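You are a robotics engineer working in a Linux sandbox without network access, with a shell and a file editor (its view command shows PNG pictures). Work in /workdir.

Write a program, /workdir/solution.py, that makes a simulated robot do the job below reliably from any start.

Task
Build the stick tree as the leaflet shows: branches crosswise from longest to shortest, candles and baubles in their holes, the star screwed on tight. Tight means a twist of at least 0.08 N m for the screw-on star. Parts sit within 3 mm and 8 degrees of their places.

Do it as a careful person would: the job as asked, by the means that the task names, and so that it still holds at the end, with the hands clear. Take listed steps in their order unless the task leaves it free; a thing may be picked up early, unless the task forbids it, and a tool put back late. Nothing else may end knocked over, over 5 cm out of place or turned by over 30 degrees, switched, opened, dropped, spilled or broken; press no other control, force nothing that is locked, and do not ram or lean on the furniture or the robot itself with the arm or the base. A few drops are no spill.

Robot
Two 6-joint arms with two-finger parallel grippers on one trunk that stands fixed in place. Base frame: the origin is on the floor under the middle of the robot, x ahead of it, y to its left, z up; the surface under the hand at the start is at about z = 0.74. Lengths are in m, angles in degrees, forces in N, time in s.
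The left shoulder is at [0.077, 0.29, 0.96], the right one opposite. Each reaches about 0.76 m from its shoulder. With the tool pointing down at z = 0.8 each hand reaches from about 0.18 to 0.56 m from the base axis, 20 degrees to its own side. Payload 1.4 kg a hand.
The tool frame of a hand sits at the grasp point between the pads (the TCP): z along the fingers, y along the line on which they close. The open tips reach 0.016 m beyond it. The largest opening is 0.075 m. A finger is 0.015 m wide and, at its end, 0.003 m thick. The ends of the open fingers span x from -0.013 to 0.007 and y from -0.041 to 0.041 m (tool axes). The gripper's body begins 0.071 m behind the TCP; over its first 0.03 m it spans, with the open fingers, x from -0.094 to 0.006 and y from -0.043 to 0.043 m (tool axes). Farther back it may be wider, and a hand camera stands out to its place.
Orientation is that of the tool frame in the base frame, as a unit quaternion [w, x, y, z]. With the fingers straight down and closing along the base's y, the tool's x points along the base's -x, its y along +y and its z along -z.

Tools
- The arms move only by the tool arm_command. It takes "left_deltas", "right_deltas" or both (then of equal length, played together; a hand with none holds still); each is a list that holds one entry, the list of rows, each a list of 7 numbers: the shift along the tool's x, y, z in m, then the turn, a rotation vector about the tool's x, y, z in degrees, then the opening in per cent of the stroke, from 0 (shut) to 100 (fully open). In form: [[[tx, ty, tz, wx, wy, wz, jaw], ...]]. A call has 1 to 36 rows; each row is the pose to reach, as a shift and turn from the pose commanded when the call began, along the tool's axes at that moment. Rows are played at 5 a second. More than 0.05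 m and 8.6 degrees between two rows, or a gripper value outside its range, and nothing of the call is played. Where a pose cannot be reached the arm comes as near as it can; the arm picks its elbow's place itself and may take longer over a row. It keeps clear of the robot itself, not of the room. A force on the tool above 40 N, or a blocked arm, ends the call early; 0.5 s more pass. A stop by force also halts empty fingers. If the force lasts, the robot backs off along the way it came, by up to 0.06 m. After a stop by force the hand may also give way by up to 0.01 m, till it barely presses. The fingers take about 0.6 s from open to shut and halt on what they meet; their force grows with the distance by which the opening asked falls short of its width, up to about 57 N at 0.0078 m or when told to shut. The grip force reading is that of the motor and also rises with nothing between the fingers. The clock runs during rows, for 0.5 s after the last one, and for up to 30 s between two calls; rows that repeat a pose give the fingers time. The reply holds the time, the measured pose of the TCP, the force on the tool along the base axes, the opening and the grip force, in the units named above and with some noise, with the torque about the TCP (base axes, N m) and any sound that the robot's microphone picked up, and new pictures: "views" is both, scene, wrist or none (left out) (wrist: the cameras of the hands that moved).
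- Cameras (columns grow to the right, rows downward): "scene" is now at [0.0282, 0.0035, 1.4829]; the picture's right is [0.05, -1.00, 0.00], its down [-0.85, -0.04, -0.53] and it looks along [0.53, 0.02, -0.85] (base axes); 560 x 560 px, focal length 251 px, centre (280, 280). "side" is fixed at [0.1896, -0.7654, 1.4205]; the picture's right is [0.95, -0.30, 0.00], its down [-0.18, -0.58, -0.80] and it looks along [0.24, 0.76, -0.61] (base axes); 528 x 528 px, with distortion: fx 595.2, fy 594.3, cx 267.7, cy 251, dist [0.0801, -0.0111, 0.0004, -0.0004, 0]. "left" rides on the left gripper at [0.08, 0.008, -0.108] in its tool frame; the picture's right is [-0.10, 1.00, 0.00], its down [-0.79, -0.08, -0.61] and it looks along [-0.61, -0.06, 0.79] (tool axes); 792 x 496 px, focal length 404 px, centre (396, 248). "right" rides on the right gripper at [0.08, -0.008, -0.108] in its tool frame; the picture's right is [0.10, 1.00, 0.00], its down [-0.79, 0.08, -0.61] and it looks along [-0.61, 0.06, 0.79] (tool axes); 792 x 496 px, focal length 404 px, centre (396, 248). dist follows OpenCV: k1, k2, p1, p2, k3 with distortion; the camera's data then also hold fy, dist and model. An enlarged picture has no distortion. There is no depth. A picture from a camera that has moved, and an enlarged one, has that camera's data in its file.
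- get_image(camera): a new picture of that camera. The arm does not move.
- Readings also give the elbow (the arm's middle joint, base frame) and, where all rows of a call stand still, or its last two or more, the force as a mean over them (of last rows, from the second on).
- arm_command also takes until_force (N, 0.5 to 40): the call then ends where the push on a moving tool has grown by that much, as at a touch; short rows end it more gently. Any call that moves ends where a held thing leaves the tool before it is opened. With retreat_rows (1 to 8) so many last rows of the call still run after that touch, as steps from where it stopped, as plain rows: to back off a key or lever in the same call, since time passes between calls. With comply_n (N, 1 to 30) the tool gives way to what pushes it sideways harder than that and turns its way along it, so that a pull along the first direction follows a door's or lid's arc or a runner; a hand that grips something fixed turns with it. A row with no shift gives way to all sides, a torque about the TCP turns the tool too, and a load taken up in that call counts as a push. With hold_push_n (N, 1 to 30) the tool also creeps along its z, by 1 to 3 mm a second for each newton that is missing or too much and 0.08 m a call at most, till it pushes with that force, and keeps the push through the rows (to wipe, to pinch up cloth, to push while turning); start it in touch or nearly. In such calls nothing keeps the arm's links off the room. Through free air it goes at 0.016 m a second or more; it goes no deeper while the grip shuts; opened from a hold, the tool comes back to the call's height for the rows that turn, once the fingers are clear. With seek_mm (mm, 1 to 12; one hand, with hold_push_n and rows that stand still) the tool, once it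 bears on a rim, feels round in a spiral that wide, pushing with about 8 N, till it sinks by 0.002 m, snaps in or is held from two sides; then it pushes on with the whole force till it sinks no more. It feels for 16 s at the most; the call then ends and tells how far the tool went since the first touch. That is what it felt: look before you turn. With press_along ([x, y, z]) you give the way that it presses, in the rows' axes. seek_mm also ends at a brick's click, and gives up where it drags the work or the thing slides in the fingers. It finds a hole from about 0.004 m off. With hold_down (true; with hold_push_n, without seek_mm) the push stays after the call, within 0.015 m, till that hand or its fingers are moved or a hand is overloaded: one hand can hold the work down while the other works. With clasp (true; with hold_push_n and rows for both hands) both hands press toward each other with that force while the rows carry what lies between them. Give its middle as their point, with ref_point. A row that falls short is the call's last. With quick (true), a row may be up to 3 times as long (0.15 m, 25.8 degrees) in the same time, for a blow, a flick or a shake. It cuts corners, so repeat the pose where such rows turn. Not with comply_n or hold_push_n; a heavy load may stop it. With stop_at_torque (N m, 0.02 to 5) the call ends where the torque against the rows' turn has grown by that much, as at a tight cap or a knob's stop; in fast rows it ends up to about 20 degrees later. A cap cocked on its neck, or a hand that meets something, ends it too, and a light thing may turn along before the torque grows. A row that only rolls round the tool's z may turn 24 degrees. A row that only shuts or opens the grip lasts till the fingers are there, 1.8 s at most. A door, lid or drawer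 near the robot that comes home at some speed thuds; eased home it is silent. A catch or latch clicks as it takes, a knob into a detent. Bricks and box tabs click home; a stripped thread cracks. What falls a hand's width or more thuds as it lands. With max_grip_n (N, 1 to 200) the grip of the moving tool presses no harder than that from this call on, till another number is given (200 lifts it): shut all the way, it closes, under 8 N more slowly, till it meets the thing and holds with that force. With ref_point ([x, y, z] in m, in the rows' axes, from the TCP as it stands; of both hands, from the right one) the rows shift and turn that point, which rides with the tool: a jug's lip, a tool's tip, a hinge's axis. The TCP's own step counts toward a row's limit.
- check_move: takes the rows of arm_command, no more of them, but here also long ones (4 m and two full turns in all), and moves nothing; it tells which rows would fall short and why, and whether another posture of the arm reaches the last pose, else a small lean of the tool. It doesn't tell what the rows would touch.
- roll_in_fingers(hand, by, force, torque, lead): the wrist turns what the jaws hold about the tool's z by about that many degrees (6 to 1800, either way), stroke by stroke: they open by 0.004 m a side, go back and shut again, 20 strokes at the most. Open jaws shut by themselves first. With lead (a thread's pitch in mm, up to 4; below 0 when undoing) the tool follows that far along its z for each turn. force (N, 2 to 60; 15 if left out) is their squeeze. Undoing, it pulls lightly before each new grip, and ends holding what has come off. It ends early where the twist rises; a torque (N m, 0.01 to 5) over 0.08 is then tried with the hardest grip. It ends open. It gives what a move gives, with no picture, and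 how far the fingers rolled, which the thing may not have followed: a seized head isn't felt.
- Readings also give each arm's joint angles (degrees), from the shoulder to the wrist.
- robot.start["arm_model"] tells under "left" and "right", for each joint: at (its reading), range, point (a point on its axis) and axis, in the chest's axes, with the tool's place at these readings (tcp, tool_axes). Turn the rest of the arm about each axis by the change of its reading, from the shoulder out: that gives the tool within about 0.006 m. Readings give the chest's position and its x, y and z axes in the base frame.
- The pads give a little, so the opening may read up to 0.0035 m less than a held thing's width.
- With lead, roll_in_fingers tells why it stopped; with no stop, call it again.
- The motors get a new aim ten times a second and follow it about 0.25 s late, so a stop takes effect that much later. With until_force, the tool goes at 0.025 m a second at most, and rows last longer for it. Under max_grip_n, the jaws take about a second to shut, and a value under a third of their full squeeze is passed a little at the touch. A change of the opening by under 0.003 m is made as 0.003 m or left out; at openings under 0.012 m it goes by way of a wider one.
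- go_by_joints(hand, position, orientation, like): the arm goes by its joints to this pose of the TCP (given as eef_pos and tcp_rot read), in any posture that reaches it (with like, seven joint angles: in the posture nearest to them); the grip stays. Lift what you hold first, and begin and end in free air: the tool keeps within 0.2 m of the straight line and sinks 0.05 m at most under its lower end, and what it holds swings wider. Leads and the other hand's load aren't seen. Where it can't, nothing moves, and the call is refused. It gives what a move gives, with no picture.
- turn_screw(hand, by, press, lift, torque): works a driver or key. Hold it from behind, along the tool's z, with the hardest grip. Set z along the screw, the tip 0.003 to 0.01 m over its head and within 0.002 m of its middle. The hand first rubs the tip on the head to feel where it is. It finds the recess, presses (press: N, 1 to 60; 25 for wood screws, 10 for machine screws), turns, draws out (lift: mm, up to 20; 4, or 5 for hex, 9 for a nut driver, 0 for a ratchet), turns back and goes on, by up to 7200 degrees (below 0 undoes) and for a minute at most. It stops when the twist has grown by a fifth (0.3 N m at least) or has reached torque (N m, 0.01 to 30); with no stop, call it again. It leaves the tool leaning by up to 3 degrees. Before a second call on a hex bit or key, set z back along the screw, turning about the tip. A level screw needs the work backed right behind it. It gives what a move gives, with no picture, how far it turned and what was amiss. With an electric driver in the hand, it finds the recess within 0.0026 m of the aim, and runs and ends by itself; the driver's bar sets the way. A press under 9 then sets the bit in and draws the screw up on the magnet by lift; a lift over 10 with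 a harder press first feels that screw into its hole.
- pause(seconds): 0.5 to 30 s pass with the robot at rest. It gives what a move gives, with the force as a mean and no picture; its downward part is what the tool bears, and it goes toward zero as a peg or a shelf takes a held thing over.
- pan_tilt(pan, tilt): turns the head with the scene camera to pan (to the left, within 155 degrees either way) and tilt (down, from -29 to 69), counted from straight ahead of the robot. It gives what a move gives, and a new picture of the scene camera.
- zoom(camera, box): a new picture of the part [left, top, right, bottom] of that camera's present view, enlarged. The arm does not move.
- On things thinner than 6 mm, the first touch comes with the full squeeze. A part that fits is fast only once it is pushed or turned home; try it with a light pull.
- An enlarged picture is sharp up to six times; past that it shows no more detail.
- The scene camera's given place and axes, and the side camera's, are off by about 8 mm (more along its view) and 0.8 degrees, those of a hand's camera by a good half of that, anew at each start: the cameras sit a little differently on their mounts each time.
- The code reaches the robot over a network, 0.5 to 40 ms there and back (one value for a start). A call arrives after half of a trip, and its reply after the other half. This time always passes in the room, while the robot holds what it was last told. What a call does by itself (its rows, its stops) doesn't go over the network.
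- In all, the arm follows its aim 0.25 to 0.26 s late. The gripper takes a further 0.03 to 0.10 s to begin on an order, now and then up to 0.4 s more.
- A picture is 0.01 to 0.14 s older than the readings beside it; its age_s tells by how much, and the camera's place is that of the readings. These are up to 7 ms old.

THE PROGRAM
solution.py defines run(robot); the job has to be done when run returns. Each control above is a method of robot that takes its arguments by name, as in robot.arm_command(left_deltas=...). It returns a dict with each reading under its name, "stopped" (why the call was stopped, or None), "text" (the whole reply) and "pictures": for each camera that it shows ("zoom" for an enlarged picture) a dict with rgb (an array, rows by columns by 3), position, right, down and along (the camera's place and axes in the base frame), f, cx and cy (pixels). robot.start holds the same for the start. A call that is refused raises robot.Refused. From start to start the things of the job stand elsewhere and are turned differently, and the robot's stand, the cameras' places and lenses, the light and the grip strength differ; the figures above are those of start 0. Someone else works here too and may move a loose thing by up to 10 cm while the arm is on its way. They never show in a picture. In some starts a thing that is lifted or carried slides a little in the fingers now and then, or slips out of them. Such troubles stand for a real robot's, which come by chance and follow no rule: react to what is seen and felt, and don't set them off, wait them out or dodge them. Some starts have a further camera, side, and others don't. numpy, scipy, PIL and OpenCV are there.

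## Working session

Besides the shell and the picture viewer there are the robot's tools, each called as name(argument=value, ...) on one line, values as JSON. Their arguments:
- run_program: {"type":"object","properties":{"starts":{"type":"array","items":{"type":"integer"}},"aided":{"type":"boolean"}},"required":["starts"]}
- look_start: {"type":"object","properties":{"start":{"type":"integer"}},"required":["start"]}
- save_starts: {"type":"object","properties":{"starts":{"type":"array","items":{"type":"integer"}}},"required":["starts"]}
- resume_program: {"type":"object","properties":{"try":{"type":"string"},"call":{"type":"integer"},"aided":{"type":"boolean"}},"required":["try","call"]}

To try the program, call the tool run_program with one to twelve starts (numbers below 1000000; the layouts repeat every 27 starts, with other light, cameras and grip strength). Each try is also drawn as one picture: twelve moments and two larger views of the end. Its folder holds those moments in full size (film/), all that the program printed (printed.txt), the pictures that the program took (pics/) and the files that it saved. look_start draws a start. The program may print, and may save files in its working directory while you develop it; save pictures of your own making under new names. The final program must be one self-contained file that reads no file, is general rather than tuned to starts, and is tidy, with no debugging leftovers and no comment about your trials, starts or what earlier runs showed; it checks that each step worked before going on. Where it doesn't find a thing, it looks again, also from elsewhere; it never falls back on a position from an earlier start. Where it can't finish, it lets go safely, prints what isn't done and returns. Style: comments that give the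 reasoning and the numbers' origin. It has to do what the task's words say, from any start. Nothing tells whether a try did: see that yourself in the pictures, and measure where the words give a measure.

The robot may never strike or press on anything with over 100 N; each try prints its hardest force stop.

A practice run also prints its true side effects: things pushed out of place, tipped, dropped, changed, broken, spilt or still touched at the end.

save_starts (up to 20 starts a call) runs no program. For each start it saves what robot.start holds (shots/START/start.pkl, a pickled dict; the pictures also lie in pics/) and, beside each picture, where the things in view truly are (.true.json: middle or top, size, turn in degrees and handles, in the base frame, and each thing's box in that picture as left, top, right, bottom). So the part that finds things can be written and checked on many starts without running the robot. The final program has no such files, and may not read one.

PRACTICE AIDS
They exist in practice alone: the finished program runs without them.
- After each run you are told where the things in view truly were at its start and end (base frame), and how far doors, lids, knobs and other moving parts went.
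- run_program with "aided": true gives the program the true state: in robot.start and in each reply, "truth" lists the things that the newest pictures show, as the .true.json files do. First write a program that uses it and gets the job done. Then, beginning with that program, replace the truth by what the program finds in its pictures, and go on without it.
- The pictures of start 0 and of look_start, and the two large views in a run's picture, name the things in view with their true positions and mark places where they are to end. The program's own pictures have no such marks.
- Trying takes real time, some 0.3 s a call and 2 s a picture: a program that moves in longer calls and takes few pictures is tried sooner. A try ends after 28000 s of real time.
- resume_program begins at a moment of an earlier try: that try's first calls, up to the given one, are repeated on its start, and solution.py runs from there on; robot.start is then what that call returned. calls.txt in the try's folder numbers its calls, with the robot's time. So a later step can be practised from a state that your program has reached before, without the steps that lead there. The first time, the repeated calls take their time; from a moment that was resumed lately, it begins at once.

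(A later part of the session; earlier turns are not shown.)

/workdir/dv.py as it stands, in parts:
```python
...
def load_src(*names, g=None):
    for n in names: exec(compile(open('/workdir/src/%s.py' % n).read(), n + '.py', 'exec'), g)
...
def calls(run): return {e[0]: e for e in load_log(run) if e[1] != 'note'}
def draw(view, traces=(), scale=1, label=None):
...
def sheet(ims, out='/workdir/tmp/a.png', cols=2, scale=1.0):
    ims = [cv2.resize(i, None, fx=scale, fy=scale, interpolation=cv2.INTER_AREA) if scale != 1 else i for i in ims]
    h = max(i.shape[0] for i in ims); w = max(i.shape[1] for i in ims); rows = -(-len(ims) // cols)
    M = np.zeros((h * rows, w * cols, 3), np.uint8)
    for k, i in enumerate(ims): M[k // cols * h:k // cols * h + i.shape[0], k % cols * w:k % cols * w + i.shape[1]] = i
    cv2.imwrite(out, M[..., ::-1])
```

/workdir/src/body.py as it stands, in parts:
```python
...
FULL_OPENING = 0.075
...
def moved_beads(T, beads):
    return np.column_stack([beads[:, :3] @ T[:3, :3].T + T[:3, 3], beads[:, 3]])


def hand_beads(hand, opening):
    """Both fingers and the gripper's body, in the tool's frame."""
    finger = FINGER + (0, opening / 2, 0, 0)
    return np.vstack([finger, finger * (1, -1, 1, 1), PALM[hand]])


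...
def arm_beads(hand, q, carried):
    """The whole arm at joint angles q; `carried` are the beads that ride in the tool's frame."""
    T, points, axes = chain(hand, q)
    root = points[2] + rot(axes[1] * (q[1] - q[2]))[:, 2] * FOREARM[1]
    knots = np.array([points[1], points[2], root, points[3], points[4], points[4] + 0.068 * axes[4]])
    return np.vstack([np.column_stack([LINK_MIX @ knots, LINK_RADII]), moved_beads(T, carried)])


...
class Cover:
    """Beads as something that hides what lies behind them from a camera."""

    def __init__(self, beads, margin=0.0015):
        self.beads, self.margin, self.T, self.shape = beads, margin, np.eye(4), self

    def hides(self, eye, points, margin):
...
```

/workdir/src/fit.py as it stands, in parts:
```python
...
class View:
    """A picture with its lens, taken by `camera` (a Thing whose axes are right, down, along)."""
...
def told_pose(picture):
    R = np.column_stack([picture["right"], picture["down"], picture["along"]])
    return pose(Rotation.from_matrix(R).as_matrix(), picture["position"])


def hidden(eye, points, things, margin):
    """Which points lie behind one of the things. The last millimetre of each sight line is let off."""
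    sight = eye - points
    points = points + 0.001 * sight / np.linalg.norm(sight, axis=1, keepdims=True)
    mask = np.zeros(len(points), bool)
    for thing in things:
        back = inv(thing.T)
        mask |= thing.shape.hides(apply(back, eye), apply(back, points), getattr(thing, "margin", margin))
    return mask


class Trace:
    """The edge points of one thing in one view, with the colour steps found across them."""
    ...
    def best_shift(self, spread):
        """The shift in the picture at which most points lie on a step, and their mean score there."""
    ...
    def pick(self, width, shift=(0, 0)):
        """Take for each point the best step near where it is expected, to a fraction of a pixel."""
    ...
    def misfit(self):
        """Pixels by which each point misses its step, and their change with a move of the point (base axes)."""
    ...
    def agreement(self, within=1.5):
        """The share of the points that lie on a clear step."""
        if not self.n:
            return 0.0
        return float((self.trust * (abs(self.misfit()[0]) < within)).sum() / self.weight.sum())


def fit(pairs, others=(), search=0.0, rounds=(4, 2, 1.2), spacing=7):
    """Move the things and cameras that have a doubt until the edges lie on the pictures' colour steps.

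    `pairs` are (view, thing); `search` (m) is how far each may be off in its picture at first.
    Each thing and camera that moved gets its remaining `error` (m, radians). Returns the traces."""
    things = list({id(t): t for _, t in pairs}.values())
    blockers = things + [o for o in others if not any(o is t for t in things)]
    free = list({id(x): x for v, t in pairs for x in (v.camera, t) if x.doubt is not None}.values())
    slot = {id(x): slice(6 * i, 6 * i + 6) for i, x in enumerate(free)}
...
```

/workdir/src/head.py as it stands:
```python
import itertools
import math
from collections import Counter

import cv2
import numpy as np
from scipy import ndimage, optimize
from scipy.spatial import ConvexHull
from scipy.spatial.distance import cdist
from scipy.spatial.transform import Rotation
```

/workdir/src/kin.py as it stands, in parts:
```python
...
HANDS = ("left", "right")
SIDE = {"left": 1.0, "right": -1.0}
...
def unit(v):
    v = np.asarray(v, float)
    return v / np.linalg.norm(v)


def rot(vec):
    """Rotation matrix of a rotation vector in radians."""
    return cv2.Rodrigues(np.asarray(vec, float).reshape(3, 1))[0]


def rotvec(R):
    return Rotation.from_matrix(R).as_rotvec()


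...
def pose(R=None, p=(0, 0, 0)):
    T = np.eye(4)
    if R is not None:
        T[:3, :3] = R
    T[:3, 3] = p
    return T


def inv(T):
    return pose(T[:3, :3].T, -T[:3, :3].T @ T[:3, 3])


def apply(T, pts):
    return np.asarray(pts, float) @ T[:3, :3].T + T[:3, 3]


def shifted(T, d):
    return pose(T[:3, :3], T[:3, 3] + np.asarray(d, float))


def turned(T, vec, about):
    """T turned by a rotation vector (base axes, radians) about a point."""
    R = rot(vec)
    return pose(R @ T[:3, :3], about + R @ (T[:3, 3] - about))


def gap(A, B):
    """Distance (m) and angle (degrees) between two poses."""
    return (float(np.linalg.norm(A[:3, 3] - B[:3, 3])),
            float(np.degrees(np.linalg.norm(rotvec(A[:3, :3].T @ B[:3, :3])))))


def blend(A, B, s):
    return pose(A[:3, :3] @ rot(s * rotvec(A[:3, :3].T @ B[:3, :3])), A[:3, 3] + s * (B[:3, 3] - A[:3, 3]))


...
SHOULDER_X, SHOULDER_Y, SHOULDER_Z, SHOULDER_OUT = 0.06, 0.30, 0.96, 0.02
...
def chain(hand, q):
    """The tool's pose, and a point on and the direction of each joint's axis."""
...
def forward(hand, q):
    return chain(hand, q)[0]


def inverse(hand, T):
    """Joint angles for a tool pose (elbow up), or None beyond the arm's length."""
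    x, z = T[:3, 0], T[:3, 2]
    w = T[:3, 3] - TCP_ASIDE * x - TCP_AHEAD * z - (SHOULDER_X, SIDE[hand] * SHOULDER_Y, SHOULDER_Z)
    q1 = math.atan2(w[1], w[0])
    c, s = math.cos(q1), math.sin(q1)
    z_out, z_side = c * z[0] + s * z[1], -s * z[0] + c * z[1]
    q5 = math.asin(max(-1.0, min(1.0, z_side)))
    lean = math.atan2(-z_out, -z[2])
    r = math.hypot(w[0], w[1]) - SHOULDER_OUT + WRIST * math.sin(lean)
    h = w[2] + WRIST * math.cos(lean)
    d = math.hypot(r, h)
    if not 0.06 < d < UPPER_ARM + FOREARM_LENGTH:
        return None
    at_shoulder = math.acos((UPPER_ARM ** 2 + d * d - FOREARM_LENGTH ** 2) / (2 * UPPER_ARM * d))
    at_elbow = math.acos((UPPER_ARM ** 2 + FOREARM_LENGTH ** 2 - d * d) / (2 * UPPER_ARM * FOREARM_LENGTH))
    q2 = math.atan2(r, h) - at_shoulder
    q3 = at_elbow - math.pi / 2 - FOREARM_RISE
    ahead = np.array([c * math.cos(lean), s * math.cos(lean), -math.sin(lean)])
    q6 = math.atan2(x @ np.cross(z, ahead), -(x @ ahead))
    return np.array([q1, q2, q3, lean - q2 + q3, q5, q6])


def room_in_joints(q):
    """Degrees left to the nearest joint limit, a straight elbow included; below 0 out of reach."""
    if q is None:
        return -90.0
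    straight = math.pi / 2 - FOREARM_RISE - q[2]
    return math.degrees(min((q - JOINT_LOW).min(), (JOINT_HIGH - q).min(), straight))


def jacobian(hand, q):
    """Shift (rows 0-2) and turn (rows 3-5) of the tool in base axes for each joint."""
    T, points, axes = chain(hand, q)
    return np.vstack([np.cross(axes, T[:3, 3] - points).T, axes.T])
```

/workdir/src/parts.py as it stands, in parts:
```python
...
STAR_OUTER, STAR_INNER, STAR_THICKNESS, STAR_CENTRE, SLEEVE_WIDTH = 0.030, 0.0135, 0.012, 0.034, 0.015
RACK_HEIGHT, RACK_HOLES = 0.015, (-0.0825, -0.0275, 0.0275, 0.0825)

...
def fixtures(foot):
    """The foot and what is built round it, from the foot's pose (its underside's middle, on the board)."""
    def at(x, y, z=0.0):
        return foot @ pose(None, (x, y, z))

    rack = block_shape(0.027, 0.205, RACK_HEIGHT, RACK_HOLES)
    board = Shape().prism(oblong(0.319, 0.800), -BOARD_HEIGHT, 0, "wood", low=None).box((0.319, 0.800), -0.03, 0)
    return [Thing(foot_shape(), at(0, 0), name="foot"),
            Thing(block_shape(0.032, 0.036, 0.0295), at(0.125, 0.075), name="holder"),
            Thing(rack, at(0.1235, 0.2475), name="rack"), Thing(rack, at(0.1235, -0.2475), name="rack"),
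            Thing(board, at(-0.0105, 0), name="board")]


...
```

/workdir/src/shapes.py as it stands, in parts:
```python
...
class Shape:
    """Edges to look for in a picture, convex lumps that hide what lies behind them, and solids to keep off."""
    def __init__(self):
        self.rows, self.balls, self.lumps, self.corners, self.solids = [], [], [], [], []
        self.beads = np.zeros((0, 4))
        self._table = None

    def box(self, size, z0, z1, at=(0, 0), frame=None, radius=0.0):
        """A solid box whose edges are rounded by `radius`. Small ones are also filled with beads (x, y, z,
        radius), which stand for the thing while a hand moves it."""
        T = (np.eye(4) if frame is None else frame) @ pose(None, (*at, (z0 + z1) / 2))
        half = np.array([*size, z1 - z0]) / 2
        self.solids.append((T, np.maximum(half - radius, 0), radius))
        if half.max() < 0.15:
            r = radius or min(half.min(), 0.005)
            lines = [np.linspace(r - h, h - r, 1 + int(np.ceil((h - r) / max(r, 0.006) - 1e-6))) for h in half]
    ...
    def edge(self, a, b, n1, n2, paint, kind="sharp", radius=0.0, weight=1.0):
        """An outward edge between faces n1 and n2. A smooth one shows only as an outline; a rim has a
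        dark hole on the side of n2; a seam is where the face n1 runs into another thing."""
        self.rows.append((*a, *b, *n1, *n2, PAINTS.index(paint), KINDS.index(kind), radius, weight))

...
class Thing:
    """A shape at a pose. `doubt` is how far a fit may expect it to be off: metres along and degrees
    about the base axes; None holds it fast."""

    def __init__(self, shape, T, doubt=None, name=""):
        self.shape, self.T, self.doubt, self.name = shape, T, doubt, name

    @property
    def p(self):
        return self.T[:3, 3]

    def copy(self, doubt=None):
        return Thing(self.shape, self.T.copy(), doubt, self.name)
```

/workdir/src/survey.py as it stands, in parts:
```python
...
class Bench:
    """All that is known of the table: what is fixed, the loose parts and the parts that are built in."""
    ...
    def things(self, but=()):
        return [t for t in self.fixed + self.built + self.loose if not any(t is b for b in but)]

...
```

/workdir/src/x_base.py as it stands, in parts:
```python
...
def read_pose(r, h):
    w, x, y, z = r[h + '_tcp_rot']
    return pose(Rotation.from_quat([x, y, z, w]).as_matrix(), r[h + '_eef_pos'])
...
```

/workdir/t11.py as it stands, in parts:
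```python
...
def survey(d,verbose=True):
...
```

```bash
cd /workdir && cat > src/eye.py <<'E'
def finger_outline(opening):
    """The edges of both fingers as the hand's own camera sees them (tool frame), fitted to many pictures."""
    outer = np.array([(2.1, 5.3, 15.9), (4.9, 7.8, -11.1), (4.6, 18.9, -37)]) / 1000 + (0, opening / 2, 0)
    inner = np.array([(-6.5, 0.4, 16.1), (-20.3, 0.7, 2.3), (-47.9, 2.5, -29)]) / 1000 + (0, opening / 2, 0)
    s = Shape()
    for k in (-1, 1):
        A, B = outer * (1, k, 1), inner * (1, k, 1)
        for i in range(2):
            s.edge(A[i], A[i + 1], (1, 0, 0), unit((-1, k, 0)), "black")
            s.edge(B[i], B[i + 1], (0, -k, 0), unit((-1, 0, 1)), "black")
        tip = np.array([A[0, 0], k * (opening / 2 + 0.0003), A[0, 2]])
        s.edge(tip, B[0], (0, -k, 0), (0, 0, 1), "black", weight=0.5)
        s.edge(tip, A[0], (1, 0, 0), (0, 0, 1), "black")
    return s
E
cat > t13.py <<'E'
from t11 import *
load_src('eye',g=globals())
out={}; ims=[]
for d in sorted(glob.glob('runs/007*'))+['runs/006_start2','runs/006_start1']:
    b,v,G,C=survey(d,False)
    for x in b.things(): x.T=G@x.T
    v.camera.T=G@v.camera.T
    for h in HANDS:
        E=[e for e in C.values() if e[1]=='arm_command' and h in e[3]['pictures']]
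        mount=inv(read_pose(C[0][3],h))@told_pose(C[0][3]['pictures'][h]); mc=Thing(None,mount.copy(),(0.004,0.3))
        tr=fit([(View(e[3]['pictures'][h],mc),Thing(finger_outline(0.075),np.eye(4))) for e in E[:4]],search=0.008,rounds=(4,3,2,1.2),spacing=4)
        V=[]
        for e in E:
            pic=e[3]['pictures'][h]; Tr=read_pose(e[3],h); q=inverse(h,Tr)
            best=None
            cov=[Cover(moved_beads(told_pose(pic)@inv(mc.T),hand_beads(h,0.075)))]
            for k,seed in enumerate([None]+[x[2] for x in V[-2:]]):
                c=Thing(None,Tr@mc.T if seed is None else Tr@seed,(0.012,3)); vv=View(pic,c)
                cov=lambda: [Cover(moved_beads(c.T@inv(mc.T),hand_beads(h,0.075)))]
                th=[x.copy() for x in b.things() if x.name not in('bauble',)]
                fit([(vv,x) for x in th],cov(),search=0.025 if seed is None else 0.01,rounds=(5,5)); c.doubt=(0.02,4)
                t=fit([(vv,x) for x in th],cov(),rounds=(4,3,2,1.2)); a=agreement(t)
                if best is None or a>best[0]: best=(a,vv,t)
                if a>0.75: break
            if best[0]>0.55: V.append((e,best[1],inv(Tr)@best[1].camera.T,best[0]))
            elif len(ims)<4 and '007' in d: ims.append(draw(best[1],best[2]))
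        out[d,h]=(V,mc.T,mount)
        print(d,h,'mount',((mc.p-mount[:3,3])*1000).round(1),round(agreement(tr),2),len(V),'of',len(E),np.round([x[3] for x in V],2)[:12])
    # bundle
    views=[x[1] for h in HANDS for x in out[d,h][0]]
    for x in b.loose: x.doubt=(0.003,2)
    for x in b.fixed[1:]: x.doubt=(0.001,0.3)
    covs={}
    pairs=[(vv,x) for vv in views+[v] for x in b.things() if x.name!='bauble']
    t=fit(pairs,rounds=(2,1.2,1.2),spacing=9)
    print('   fixed',[(x.name,((x.p-y.p)*1000).round(1).tolist()) for x,y in zip(b.fixed[1:],fixtures(G@b.foot)[1:])])
    for h in HANDS:
        V,m,m0=out[d,h]
        out[d,h]=[dict(n=e[0],read=read_pose(e[3],h),told=told_pose(e[3]['pictures'][h]),true=vv.camera.T,cov=vv.camera.covariance,mount=m,mount0=m0,cmd=e[2],F=e[3][h+'_ft_force']) for e,vv,_,_ in V]
pickle.dump(out,open('tmp/cal.pkl','wb'))
if ims: sheet(ims,scale=0.7)
E
time python3 t13.py
```

```text
runs/007_start11 left mount [ 4.9  1.8 -2.7] 0.97 18 of 18 [0.93 0.95 0.98 0.93 0.95 0.94 0.93 0.93 0.81 0.87 0.77 0.91]
runs/007_start11 right mount [ 3.3 -6.5 -3.2] 0.94 18 of 18 [0.88 0.91 0.77 0.84 0.86 0.74 0.75 0.84 0.92 0.85 0.89 0.84]
   fixed [('holder', [-0.0, 0.2, 0.2]), ('rack', [-0.3, 0.4, -0.4]), ('rack', [-0.2, -0.2, -0.3]), ('board', [0.1, -0.1, 0.0])]
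runs/007_start19 left mount [4.  2.7 1.1] 0.96 18 of 18 [0.76 0.87 0.79 0.76 0.79 0.75 0.86 0.76 0.73 0.9  0.95 0.85]
runs/007_start19 right mount [-2.9  5.9  5.2] 0.96 18 of 18 [0.77 0.91 0.82 0.67 0.83 0.83 0.83 0.94 0.93 0.77 0.79 0.77]
   fixed [('holder', [0.1, 0.2, 0.1]), ('rack', [-0.2, 0.4, -0.3]), ('rack', [-0.2, -0.2, -0.4]), ('board', [0.4, -0.3, -0.2])]
runs/007_start23 left mount [-3.7  2.  -1.2] 0.97 18 of 18 [0.9  0.89 0.81 0.88 0.87 0.93 0.84 0.81 0.84 0.86 0.85 0.93]
runs/007_start23 right mount [-5.2  2.5  0.6] 0.96 18 of 18 [0.92 0.9  0.9  0.92 0.9  0.95 0.87 0.89 0.92 0.89 0.72 0.91]
   fixed [('holder', [0.2, 0.1, 0.2]), ('rack', [-0.0, 0.3, -0.3]), ('rack', [-0.2, -0.1, -0.2]), ('board', [0.2, -0.1, 0.0])]
runs/007_start9 left mount [1.  0.3 4.3] 0.95 18 of 18 [0.95 0.94 0.94 0.9  0.9  0.94 0.9  0.87 0.85 0.9  0.94 0.9 ]
runs/007_start9 right mount [-6.5  3.6 11.2] 0.96 18 of 18 [0.91 0.88 0.76 0.63 0.76 0.89 0.87 0.81 0.85 0.82 0.97 0.85]
   fixed [('holder', [0.1, -0.0, 0.2]), ('rack', [-0.2, 0.1, -0.4]), ('rack', [-0.3, -0.2, -0.2]), ('board', [0.2, -0.2, -0.1])]
runs/006_start2 left mount [ 4.6 -2.9 -9.2] 0.96 24 of 24 [0.82 0.89 0.94 0.93 0.86 0.78 0.88 0.87 0.81 0.92 0.91 0.88]
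runs/006_start2 right mount [ 3.5  2.9 -1.1] 0.95 24 of 24 [0.84 0.85 0.84 0.77 0.85 0.82 0.91 0.9  0.85 0.84 0.87 0.8 ]
   fixed [('holder', [0.1, 0.0, 0.2]), ('rack', [0.1, 0.3, -0.5]), ('rack', [-0.3, -0.2, -0.5]), ('board', [0.1, -0.1, 0.0])]
runs/006_start1 left mount [ 7.8  4.  -4.9] 0.96 24 of 24 [0.87 0.9  0.87 0.89 0.82 0.79 0.77 0.76 0.89 0.77 0.67 0.78]
runs/006_start1 right mount [-6.8  0.6  3.8] 0.96 16 of 24 [0.89 0.91 0.87 0.85 0.96 0.96 0.88 0.96 0.86 0.78 0.91 0.89]
   fixed [('holder', [0.0, 0.2, 0.2]), ('rack', [0.0, 0.4, -0.3]), ('rack', [-0.3, -0.1, -0.3]), ('board', [0.2, -0.2, 0.1])]
real	1m58.185s
user	2m18.395s
sys	0m0.600s
```

```bash
cd /workdir && cat > t14.py <<'E'
from dv import *
load_src('head','kin','x_base',g=globals())
out=pickle.load(open('tmp/cal.pkl','rb'))
def torques(h,q):
    T,P,A=chain(h,q); tau=np.zeros(6)
    for m,c,n in ((1.0,(P[1]+P[2])/2,2),(1.2,(P[2]*0.6+P[3]*0.4),3),(0.4,P[3],3),(0.5,P[4],4),(0.8,apply(T,[-0.04,0,-0.11]),6)):
        tau[:n]+=(np.cross(c-P[:n],[0,0,-9.81*m])*A[:n]).sum(1)
    return tau
def lastdir(h,D):
    rows=list(D['cmd'].values())[0][0]; 
    Ts=[pose(rot(np.radians(r[3:6])),r[:3]) for r in rows]; Tend=D['read']
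    Q=np.array([inverse(h,Tend@inv(Ts[-1])@T) for T in [np.eye(4)]+Ts] if all(inverse(h,Tend@inv(Ts[-1])@T) is not None for T in [np.eye(4)]+Ts) else [np.zeros(6)]*2)
    s=np.zeros(6)
    for d in np.diff(Q,axis=0): s=np.clip(s+np.degrees(d)/0.7,-1,1)
    return s
def solve(h,data,model,show=False):
    M0=data[0]['mount']; qs=[inverse(h,D['read']) for D in data]; taus=[torques(h,q) for q in qs]; dirs=[lastdir(h,D) for D in data]
    def pred(x,i):
        q=qs[i]; d=x[:6].copy()
        if 'flex' in model: d+=x[6:12]*taus[i]
        if 'gsign' in model: d+=x[12:18]*np.tanh(taus[i]/0.05)
        if 'dir' in model: d+=x[18:24]*dirs[i]
        if 'gain' in model: d+=x[36:42]*(q-np.mean(qs,0))
        if 'sin' in model: d+=x[42:48]*np.sin(2*q)+x[48:54]*np.cos(2*q)
        B=pose(rot(np.radians(x[27:30])),x[24:27]/1000) if 'base' in model else np.eye(4)
        S=pose(None,[0.06,0.3*SIDE[h],0.96])
        M=M0@pose(rot(np.radians(x[33:36])),x[30:33]/1000) if 'mount' in model else M0
        return S@B@inv(S)@forward(h,q+np.radians(d))@M
    W=[np.linalg.cholesky(np.linalg.inv(D['cov']*0.3+np.diag([2e-4**2]*3+[5e-4**2]*3))).T for D in data]
    def err(x,i):
        P=pred(x,i); T=data[i]['true']; return np.concatenate([T[:3,3]-P[:3,3],rotvec(T[:3,:3]@P[:3,:3].T)])
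    pri=np.array([3]*6+[0.2,0.2,0.3,1,1,1]+[1]*12+[3]*3+[0.5]*3+[2]*3+[0.7]*3+[1]*18)
    f=lambda x: np.concatenate([W[i]@err(x,i) for i in range(len(data))]+[x/pri])
    x=np.zeros(54)
    for it in range(3):
        r=f(x); J=np.column_stack([(f(x+1e-3*e)-r)/1e-3 for e in np.eye(54)]) if it<2 else J
        w=1/(1+(r/3)**2) if it else np.ones_like(r); x-=np.linalg.solve(J.T@(J*w[:,None]),J.T@(w*r))
    E=np.array([err(x,i) for i in range(len(data))]); tcp=np.array([e[:3]+np.cross(e[3:],(D['true']@inv(M0))[:3,3]-D['true'][:3,3]) for e,D in zip(E,data)])
    return x,np.sqrt((tcp**2).sum(1).mean())*1000,np.degrees(np.sqrt((E[:,3:]**2).sum(1).mean())),E,qs,taus,dirs
if __name__=='__main__':
  for (d,h),data in list(out.items())[:8]:
    s=d[-7:]+' '+h[0]
    for model in ('','flex','flex base mount','flex gsign base mount','flex dir base mount','flex gain base mount','flex gsign dir base mount'):
        x,a,b=solve(h,data,model)[:3]; s+=' | %.2f %.2f'%(a,b)
    print(s); print('    off',x[:6].round(2),'flex',x[6:12].round(2),'gs',x[12:18].round(2),'\n    dir',x[18:24].round(2),'base',x[24:30].round(2),'mount',x[30:36].round(2))
E
export OMP_NUM_THREADS=1; time python3 t14.py
```

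```text
start11 l | 5.54 0.46 | 3.32 0.58 | 1.01 0.20 | 1.00 0.20 | 0.40 0.09 | 0.84 0.17 | 0.39 0.09
    off [ 0.11  0.07  0.09 -2.38  0.42  2.62] flex [ 0.    0.04  0.    0.45  1.08 -0.  ] gs [ 0.    0.01 -0.01  0.04  0.04  0.03] 
    dir [-0.17 -0.05 -0.05 -0.06 -0.07 -0.04] base [-10.52   0.25  -0.15  -0.11  -0.63   0.  ] mount [-0.22 -0.66 -0.07 -0.02  0.01 -0.09]
start11 r | 1.99 0.36 | 1.63 0.34 | 0.87 0.18 | 0.85 0.18 | 0.49 0.10 | 0.93 0.18 | 0.46 0.10
    off [ 0.25  0.2  -0.37 -0.94 -1.17 -3.26] flex [ 0.    0.04  0.04  0.33  0.27 -0.01] gs [0.   0.02 0.04 0.06 0.09 0.  ] 
    dir [-0.17 -0.04 -0.01 -0.04 -0.07 -0.09] base [-1.05 -0.51  1.01  0.03 -0.84  0.01] mount [ 0.26 -0.11 -0.8   0.   -0.04  0.07]
start19 l | 1.86 0.33 | 1.90 0.32 | 1.35 0.22 | 1.35 0.22 | 0.34 0.10 | 1.27 0.20 | 0.34 0.10
    off [-0.27  0.04  0.    0.7   0.98 -2.8 ] flex [0.   0.04 0.02 0.38 0.22 0.  ] gs [ 0.    0.   -0.   -0.04  0.06  0.04] 
    dir [-0.18 -0.06 -0.02 -0.02 -0.14 -0.06] base [ 2.31 -2.28 -1.01 -0.02 -0.61 -0.01] mount [ 0.03 -0.67 -0.37 -0.12 -0.11  0.08]
start19 r | 4.73 0.36 | 4.08 0.44 | 1.44 0.21 | 1.45 0.20 | 0.53 0.11 | 1.39 0.19 | 0.51 0.10
    off [ 0.1   0.2  -0.44  2.84  0.05 -1.81] flex [0.   0.05 0.02 0.49 1.62 0.02] gs [ 0.    0.02  0.05  0.07 -0.01  0.45] 
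    dir [-0.17 -0.08 -0.01 -0.05 -0.05 -0.06] base [14.03 -1.19 -2.87 -0.2  -1.23  0.  ] mount [ 0.39 -0.71 -0.35  0.03 -0.1  -0.06]
start23 l | 2.64 0.53 | 2.37 0.47 | 0.91 0.24 | 0.90 0.22 | 0.37 0.12 | 0.89 0.22 | 0.34 0.11
    off [ 0.92  0.26 -0.18  0.87 -2.86  1.56] flex [ 0.    0.05 -0.02  0.54  0.7   0.  ] gs [0.   0.03 0.02 0.11 0.08 0.01] 
    dir [-0.17 -0.07 -0.02 -0.03 -0.04 -0.05] base [ 4.44  3.23 -2.24  0.1  -1.14  0.03] mount [-0.09 -0.5  -0.14  0.06 -0.06 -0.12]
start23 r | 3.06 0.56 | 2.18 0.45 | 1.20 0.23 | 1.11 0.22 | 0.49 0.12 | 1.15 0.21 | 0.41 0.11
    off [-0.52  0.67  0.01 -0.98  2.03 -0.74] flex [0.   0.03 0.09 0.25 0.07 0.01] gs [ 0.    0.   -0.    0.13  0.13  0.1 ] 
    dir [-0.17 -0.04  0.   -0.01 -0.06 -0.05] base [-1.88 -3.05  0.84 -0.15 -1.15 -0.02] mount [ 0.26 -0.63 -0.37 -0.06 -0.03 -0.05]
_start9 l | 2.42 0.40 | 1.93 0.43 | 1.04 0.17 | 1.01 0.16 | 0.41 0.09 | 0.93 0.18 | 0.37 0.08
    off [ 0.71  0.47 -0.87 -1.26 -2.27 -0.25] flex [ 0.    0.03 -0.06  0.24  0.06 -0.  ] gs [0.   0.05 0.1  0.1  0.09 0.06] 
    dir [-0.15 -0.04 -0.02 -0.05 -0.07 -0.05] base [-2.95  1.79 -0.19  0.2  -1.24  0.02] mount [ 0.01 -0.41 -0.58 -0.1  -0.06 -0.04]
_start9 r | 2.18 0.38 | 1.78 0.33 | 0.99 0.25 | 1.02 0.24 | 0.40 0.11 | 0.89 0.21 | 0.35 0.10
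    off [-0.23  0.34  0.49 -0.11  1.18  2.81] flex [0.   0.04 0.05 0.42 0.39 0.01] gs [ 0.    0.04 -0.06  0.13  0.1  -0.04] 
    dir [-0.18 -0.08 -0.04 -0.02 -0.07 -0.05] base [-1.79  0.13 -1.12  0.02 -0.85 -0.01] mount [-0.07 -0.53 -0.23  0.14  0.07 -0.09]
real	0m17.395s
user	0m17.344s
sys	0m0.035s
```

```bash
cd /workdir
cat > src/arm.py <<'E'
# ---------------------------------------------------------------- where an arm truly is

# The readings miss the true hand by degrees. Pictures of known things show that this model leaves about
# 0.4 mm: its terms, with the mean and spread that they have before the first picture.
OFFSET, SAG, LASH, BASE, MOUNT = (slice(6 * i, 6 * i + 6) for i in range(5))
MODEL_MEAN = np.concatenate([
    np.zeros(6),                                               # zero of each joint
    np.radians([0, 0.04, 0.03, 0.45, 0.6, 0.3]),               # its give for each N m of weight
    np.radians([-0.17, -0.06, -0.02, -0.04, -0.07, -0.06]),    # half its backlash
    np.zeros(3), np.radians([0, -0.9, 0]),                     # the shoulder's place and tilt
    [0.0001, -0.0005, -0.0003], np.zeros(3)])                  # the camera on the hand, beyond its fit to the fingers
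MODEL_SPREAD = np.concatenate([
    np.radians([1.0, 0.6, 0.7, 2.2, 2.0, 2.5]), np.radians([0.001, 0.03, 0.06, 0.2, 0.5, 0.3]),
    np.radians([0.02, 0.02, 0.02, 0.02, 0.03, 0.02]), [0.011, 0.008, 0.003], np.radians([0.2, 0.4, 0.01]),
    [0.0003] * 3, np.radians([0.1] * 3)])
UNMODELLED = np.radians([0.035, 0.02, 0.02, 0.04, 0.05, 0.05])
# How far the command has to lead each joint to keep it moving against its friction, down and up.
DRAG = np.radians([[-0.2, -1.0, -0.75, -0.65, -0.6, -0.55], [0.2, 0.85, 1.3, 0.65, 0.6, 0.55]])


def read_pose(reply, hand):
    w, x, y, z = reply[hand + "_tcp_rot"]
    return pose(Rotation.from_quat([x, y, z, w]).as_matrix(), reply[hand + "_eef_pos"])


def weight_on_joints(hand, q):
    """The torque (N m) of the links' rough weights about each joint."""
    T, points, axes = chain(hand, q)
    torque = np.zeros(6)
    for mass, centre, joints in ((1.0, (points[1] + points[2]) / 2, 2), (1.6, 0.45 * points[2] + 0.55 * points[3], 3),
                                 (0.5, points[4], 4), (0.8, apply(T, (-0.04, 0, -0.11)), 6)):
        lever = centre - points[:joints]
        torque[:joints] += 9.81 * mass * (lever[:, 0] * axes[:joints, 1] - lever[:, 1] * axes[:joints, 0])
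    return torque


def spread_at(point):
    """Turns a shift and a turn about the origin into the shift at `point` and that turn."""
    M = np.eye(6)
    M[:3, 3:] = np.cross(np.eye(3), point).T
    return M


def difference(A, B):
    """The shift and turn (base axes) that take pose B to pose A."""
    return np.concatenate([A[:3, 3] - B[:3, 3], rotvec(A[:3, :3] @ B[:3, :3].T)])


class Arm:
    """One arm: its motors' angles, and the model that tells from them where the hand truly is."""

    def __init__(self, hand, start):
        self.hand = hand
        self.read = inverse(hand, read_pose(start, hand))
        self.aim = self.read.copy()
        self.lash = np.zeros(6)  # -1 to 1: the side of its backlash at which each joint lies
        self.drag = DRAG.copy()
        self.opening = self.jaw = FULL_OPENING  # as measured and as commanded
        self.camera_mount = inv(read_pose(start, hand)) @ told_pose(start["pictures"][hand])
        self.model, self.doubt = MODEL_MEAN.copy(), np.diag(MODEL_SPREAD ** 2)
        self.shoulder = np.array([SHOULDER_X, SIDE[hand] * SHOULDER_Y, SHOULDER_Z])
        self.held = self.grip = self.grip_doubt = None  # a part in the fingers, and its pose in the tool's frame
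        self.adopt()

    def adopt(self):
        base, mount = self.model[BASE], self.model[MOUNT]
        self.base = shifted(turned(np.eye(4), base[3:], self.shoulder), base[:3])
        self.from_base = inv(self.base)
        self.mount = self.camera_mount @ pose(rot(mount[3:]), mount[:3])

    def error(self, q, lash=0.0):
        return self.model[OFFSET] + self.model[SAG] * weight_on_joints(self.hand, q) + self.model[LASH] * lash

    @property
    def q(self):
        """The true joint angles; all plans are made in these."""
        return self.read + self.error(self.read, self.lash)

    def motors(self, q):
        return q - self.error(q - self.model[OFFSET])

    def tool(self, q=None):
        return self.base @ forward(self.hand, self.q if q is None else q)

    def solve(self, T):
        return inverse(self.hand, self.from_base @ T)

    def room(self, q):
        return -90.0 if q is None else room_in_joints(q - self.model[OFFSET])

    def carried(self, opening=None, held=True):
        """The beads of the hand, and of what it holds, in the tool's frame."""
        beads = hand_beads(self.hand, self.opening if opening is None else opening)
        return np.vstack([beads, moved_beads(self.grip, self.held.shape.beads)]) if held and self.held else beads

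    def beads(self, q=None, carried=None):
        return moved_beads(self.base, arm_beads(self.hand, self.q if q is None else q,
                                                self.carried() if carried is None else carried))

    def moved(self, path, read):
        """Follow the backlash along the way that the motors went."""
        for a, b in zip([self.read] + path, path + [read]):
            self.lash = np.clip(self.lash - (b - a) / np.minimum(self.model[LASH], -2e-4), -1, 1)
        self.read = read

    def camera_terms(self):
        """The camera's pose, its change with the model's terms, and the spread that the model leaves."""
        q = self.q
        tool = self.tool(q)
        T = tool @ self.mount
        joints = spread_at(T[:3, 3] - tool[:3, 3]) @ jacobian(self.hand, q)
        H = np.hstack([joints, joints * weight_on_joints(self.hand, self.read), joints * self.lash,
                       spread_at(T[:3, 3] - self.shoulder), np.kron(np.eye(2), T[:3, :3])])
        return T, H, joints * UNMODELLED ** 2 @ joints.T + np.diag([1e-4 ** 2] * 3 + [2e-4 ** 2] * 3)

    def camera(self):
        T, H, rest = self.camera_terms()
        return Thing(None, T, H @ self.doubt @ H.T + rest, self.hand)

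    def learn(self, camera):
        """A Kalman step from a fitted camera. The fit began with this model's doubt, which is taken out again."""
        T, H, rest = self.camera_terms()
        before = H @ self.doubt @ H.T + rest
        gain = self.doubt @ H.T @ np.linalg.inv(before)
        self.model = self.model + gain @ difference(camera.T, T)
        self.doubt = self.doubt - gain @ (before - camera.covariance) @ gain.T
        self.adopt()
E
python3 - <<'E'
s=open('/workdir/src/fit.py').read()
a=s.index('def fit(pairs')
s=s[:a]+'''def doubt_matrix(doubt):
    if isinstance(doubt, np.ndarray):
        return doubt
    return np.diag(np.concatenate([np.broadcast_to(doubt[0], 3), np.radians(np.broadcast_to(doubt[1], 3))]) ** 2)


def fit(pairs, others=(), search=0.0, rounds=(4, 2, 1.2), spacing=7):
    """Move the things and cameras that have a doubt until the edges lie on the pictures' colour steps.

    `pairs` are (view, thing); `search` (m) is how far each may be off in its picture at first, and `rounds`
    the pixels within which a step is sought after that. All that moved gets its remaining `covariance`.
    Returns the traces."""
    things = list({id(t): t for _, t in pairs}.values())
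    blockers = things + [o for o in others if not any(o is t for t in things)]
    free = list({id(x): x for v, t in pairs for x in (v.camera, t, t.carrier) if x and x.doubt is not None}.values())
    slot = {id(x): slice(6 * i, 6 * i + 6) for i, x in enumerate(free)}
    prior = {id(x): x.T.copy() for x in free}
    stiffness = [np.linalg.inv(doubt_matrix(x.doubt)) for x in free]
    traces, H = [], np.eye(6 * len(free))
    for turn, width in enumerate(rounds):
        traces = []
        for view, thing in pairs:
            reach = int(2.5 * width) + 2
            wide = turn == 0 and search > 0
            if wide:
                reach += int(min(150, search * view.f / max(0.05, np.linalg.norm(thing.p - view.camera.p))))
            trace = Trace(view, thing, blockers, reach, spacing)
            if trace.n:
                trace.pick(width, trace.best_shift(int(width))[0] if wide else (0, 0))
            traces.append(trace)
        for inner in range(5 if free else 0):
            H, g = np.zeros((6 * len(free),) * 2), np.zeros(6 * len(free))
            for x, K in zip(free, stiffness):
                s = slot[id(x)]
                H[s, s] += K
                g[s] += K @ difference(x.T, prior[id(x)])
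            for trace in traces:
                camera, carrier = trace.view.camera, trace.thing.carrier
                movers = [(trace.thing, 1)] + ([] if carrier is camera else [(carrier, 1), (camera, -1)])
                movers = [(x, sign) for x, sign in movers if id(x) in slot]
                if not trace.n or not movers:
                    continue
                miss, rate, points = trace.misfit()
                scale = max(0.5 * width, 0.6) if inner > 1 else max(width, np.median(abs(miss)))
                # Neighbouring points share their errors, so each counts as good to 1 px only.
                w = trace.trust / (1 + (miss / scale) ** 2)
                J = np.hstack([sign * np.hstack([rate, cross(points - x.p, rate)]) for x, sign in movers])
                index = np.r_[tuple(slot[id(x)] for x, _ in movers)]
                H[np.ix_(index, index)] += J.T @ (J * w[:, None])
                g[index] += J.T @ (w * miss)
            move = -np.linalg.solve(H, g)
            for x in free:
                d, old = move[slot[id(x)]], x.T
                x.T = pose(rot(d[3:]) @ old[:3, :3], old[:3, 3] + d[:3])
                for rider in (t for t in blockers if t.carrier is x):
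                    rider.T = x.T @ inv(old) @ rider.T
                    if id(rider) in prior:
                        prior[id(rider)] = x.T @ inv(old) @ prior[id(rider)]
    covariance = np.linalg.inv(H)
    for x in free:
        x.covariance = covariance[slot[id(x)], slot[id(x)]]
    return traces
'''
s=s.replace('''    for thing in things:
        back = inv(thing.T)
''','''    if not len(points):
        return mask
    # Only a thing whose bounding ball meets the cone round the sight lines needs the full test.
    far = np.linalg.norm(sight, axis=1)
    axis = unit(-sight.mean(0))
    cone = math.acos(min(1.0, (-sight @ axis / far).min()))
    for thing in things:
        centre, radius = thing.shape.bounds
        to = thing.T[:3, :3] @ centre + thing.T[:3, 3] - eye
        apart = math.sqrt(to @ to)
        if apart > radius and (apart - radius > far.max() or
                               math.acos(max(-1.0, min(1.0, to @ axis / apart))) > cone + math.asin(radius / apart)):
            continue
        back = inv(thing.T)
''')
open('/workdir/src/fit.py','w').write(s)
s=open('/workdir/src/arm.py').read()
a=s.index('def difference('); b=s.index('class Arm:'); d=s[a:b]; s=s[:a]+s[b:]
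s=s.replace("np.cross(np.eye(3), point).T","cross(np.eye(3), point).T")
open('/workdir/src/arm.py','w').write(s)
s=open('/workdir/src/kin.py').read()
s=s.replace('def blend(',d+'def blend(')
s=s.replace('def rot(vec)','''def cross(a, b):
    """np.cross without its overhead."""
    a, b = np.asarray(a), np.asarray(b)
    return a[..., [1, 2, 0]] * b[..., [2, 0, 1]] - a[..., [2, 0, 1]] * b[..., [1, 2, 0]]


def rot(vec)''').replace("x @ np.cross","x @ cross").replace("[np.cross(","[cross(")
open('/workdir/src/kin.py','w').write(s)
s=open('/workdir/src/shapes.py').read()
s=s.replace("np.cross(","cross(")
s=s.replace('''        self._table = None

    def box''','''        self._table = None

    @cached_property
    def bounds(self):
        """The middle and radius of a ball round all the lumps."""
        points = np.vstack(self.corners or [np.zeros(3)])
        centre = (points.min(0) + points.max(0)) / 2
        return centre, np.linalg.norm(points - centre, axis=1).max() + 0.002

    def box''')
s=s.replace('''    about the base axes; None holds it fast."""

    def __init__(self, shape, T, doubt=None, name=""):
        self.shape, self.T, self.doubt, self.name = shape, T, doubt, name
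''','''    about the base axes, or their covariance; None holds it fast. It moves along with its `carrier`."""

    def __init__(self, shape, T, doubt=None, name="", carrier=None):
        self.shape, self.T, self.doubt, self.name, self.carrier = shape, T, doubt, name, carrier
''')
open('/workdir/src/shapes.py','w').write(s)
s=open('/workdir/src/body.py').read()
s=s.replace('''    def __init__(self, beads, margin=0.0015):
        self.beads, self.margin, self.T, self.shape = beads, margin, np.eye(4), self
''','''    def __init__(self, beads, margin=0.0015, carrier=None):
        self.beads, self.margin, self.carrier = beads, margin, carrier
        self.T, self.shape, self.bounds = np.eye(4), self, (np.zeros(3), np.inf)
''')
open('/workdir/src/body.py','w').write(s)
s=open('/workdir/src/head.py').read()
s=s.replace("from collections import Counter\n","from collections import Counter\nfrom functools import cached_property\n")
open('/workdir/src/head.py','w').write(s)
s=open('/workdir/src/parts.py').read()
s=s.replace("RACK_HOLES = 0.015,","RACK_HOLES = 0.0147,").replace("0.036, 0.0295)","0.036, 0.0297)").replace("at(0.1235, 0.2475)","at(0.1233, 0.2477)").replace("at(0.1235, -0.2475)","at(0.1233, -0.2477)")
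open('/workdir/src/parts.py','w').write(s)
E
cat > t15.py <<'E'
from dv import *
load_src('head','kin','shapes','fit','parts','body','survey','arm',g=globals())
from t14 import lastdir
out=pickle.load(open('tmp/cal.pkl','rb')); rng=np.random.default_rng(0); ALLE=[]; X=[]
for (d,h),data in list(out.items())[:8]:
    for rep in range(4):
        a=Arm(h,calls(d)[0][3]) if rep==0 else a; a.camera_mount=data[0]['mount']; a.model=MODEL_MEAN.copy(); a.doubt=np.diag(MODEL_SPREAD**2); a.adopt(); E=[]
        for i in rng.permutation(len(data)):
            D=data[i]; a.read=inverse(h,D['read']); a.lash=lastdir(h,D); c=a.camera()
            e=difference(D['true'],c.T); W=np.linalg.inv(D['cov']*0.5); P=np.linalg.inv(c.doubt); c.covariance=np.linalg.inv(W+P); m=c.covariance@W@e
            E.append((gap(D['true']@inv(a.mount),a.tool())[0]*1000,e@np.linalg.solve(c.doubt+D['cov']*0.5,e)))
            c.T=pose(rot(m[3:])@c.T[:3,:3],c.p+m[:3]); a.learn(c)
        ALLE.append(E)
    X.append(a.model)
ALLE=np.array(ALLE); print('rms mm',np.sqrt((ALLE[...,0]**2).mean(0)).round(1)); print('chi2',ALLE[...,1].mean(0).round(0))
X=np.array(X); k=np.r_[np.full(18,57.3),[1000]*3,[57.3]*3,[1000]*3,[57.3]*3]
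for i in range(5): print((X.mean(0)*k)[6*i:6*i+6].round(2),(X.std(0)*k)[6*i:6*i+6].round(2))
E
export OMP_NUM_THREADS=1; python3 t15.py; python3 t11.py | grep -v bra1
```

```text
rms mm [5.7 1.7 1.2 1.  0.9 0.7 0.8 0.6 0.5 0.5 0.6 0.5 0.5 0.5 0.5 0.6 0.6 0.5]
chi2 [2. 5. 6. 5. 6. 6. 8. 5. 5. 6. 6. 5. 6. 6. 6. 6. 7. 6.]
[ 0.14  0.27 -0.14 -0.13 -0.2  -0.22] [0.48 0.18 0.33 1.51 1.62 2.27]
[0.   0.04 0.02 0.63 0.99 0.32] [0.   0.01 0.02 0.15 0.24 0.02]
[-0.17 -0.06 -0.02 -0.04 -0.07 -0.06] [0.   0.01 0.01 0.01 0.02 0.01]
[ 0.32 -0.21 -0.84 -0.03 -0.95  0.  ] [6.56 1.89 1.41 0.14 0.24 0.  ]
[ 0.08 -0.5  -0.34 -0.01 -0.05 -0.04] [0.12 0.09 0.13 0.08 0.04 0.03]
runs/006_start0 [0.99, 0.93, 0.87, 0.89, 0.78] t 0.1 0.7 missing [] 
runs/006_start1 [0.99, 0.91, 0.91, 0.88, 0.7] t 0.1 0.5 missing [] 
runs/006_start2 [1.0, 0.89, 0.89, 0.5, 0.76] t 0.1 0.6 missing [] 
runs/006_start4 [0.94, 0.92, 0.89, 0.88, 0.86] t 0.1 1.0 missing ['star'] 
runs/007_start11 [1.0, 0.95, 0.87, 0.86, 0.89] t 0.1 0.6 missing [] 
runs/007_start19 [0.96, 0.96, 0.9, 0.92, 0.78] t 0.1 0.4 missing [] 
runs/007_start23 [1.0, 0.94, 0.85, 0.87, 0.69] t 0.1 0.7 missing ['bauble'] 
runs/007_start9 [0.99, 0.92, 0.89, 0.91, 0.9] t 0.1 0.7 missing [] 
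```

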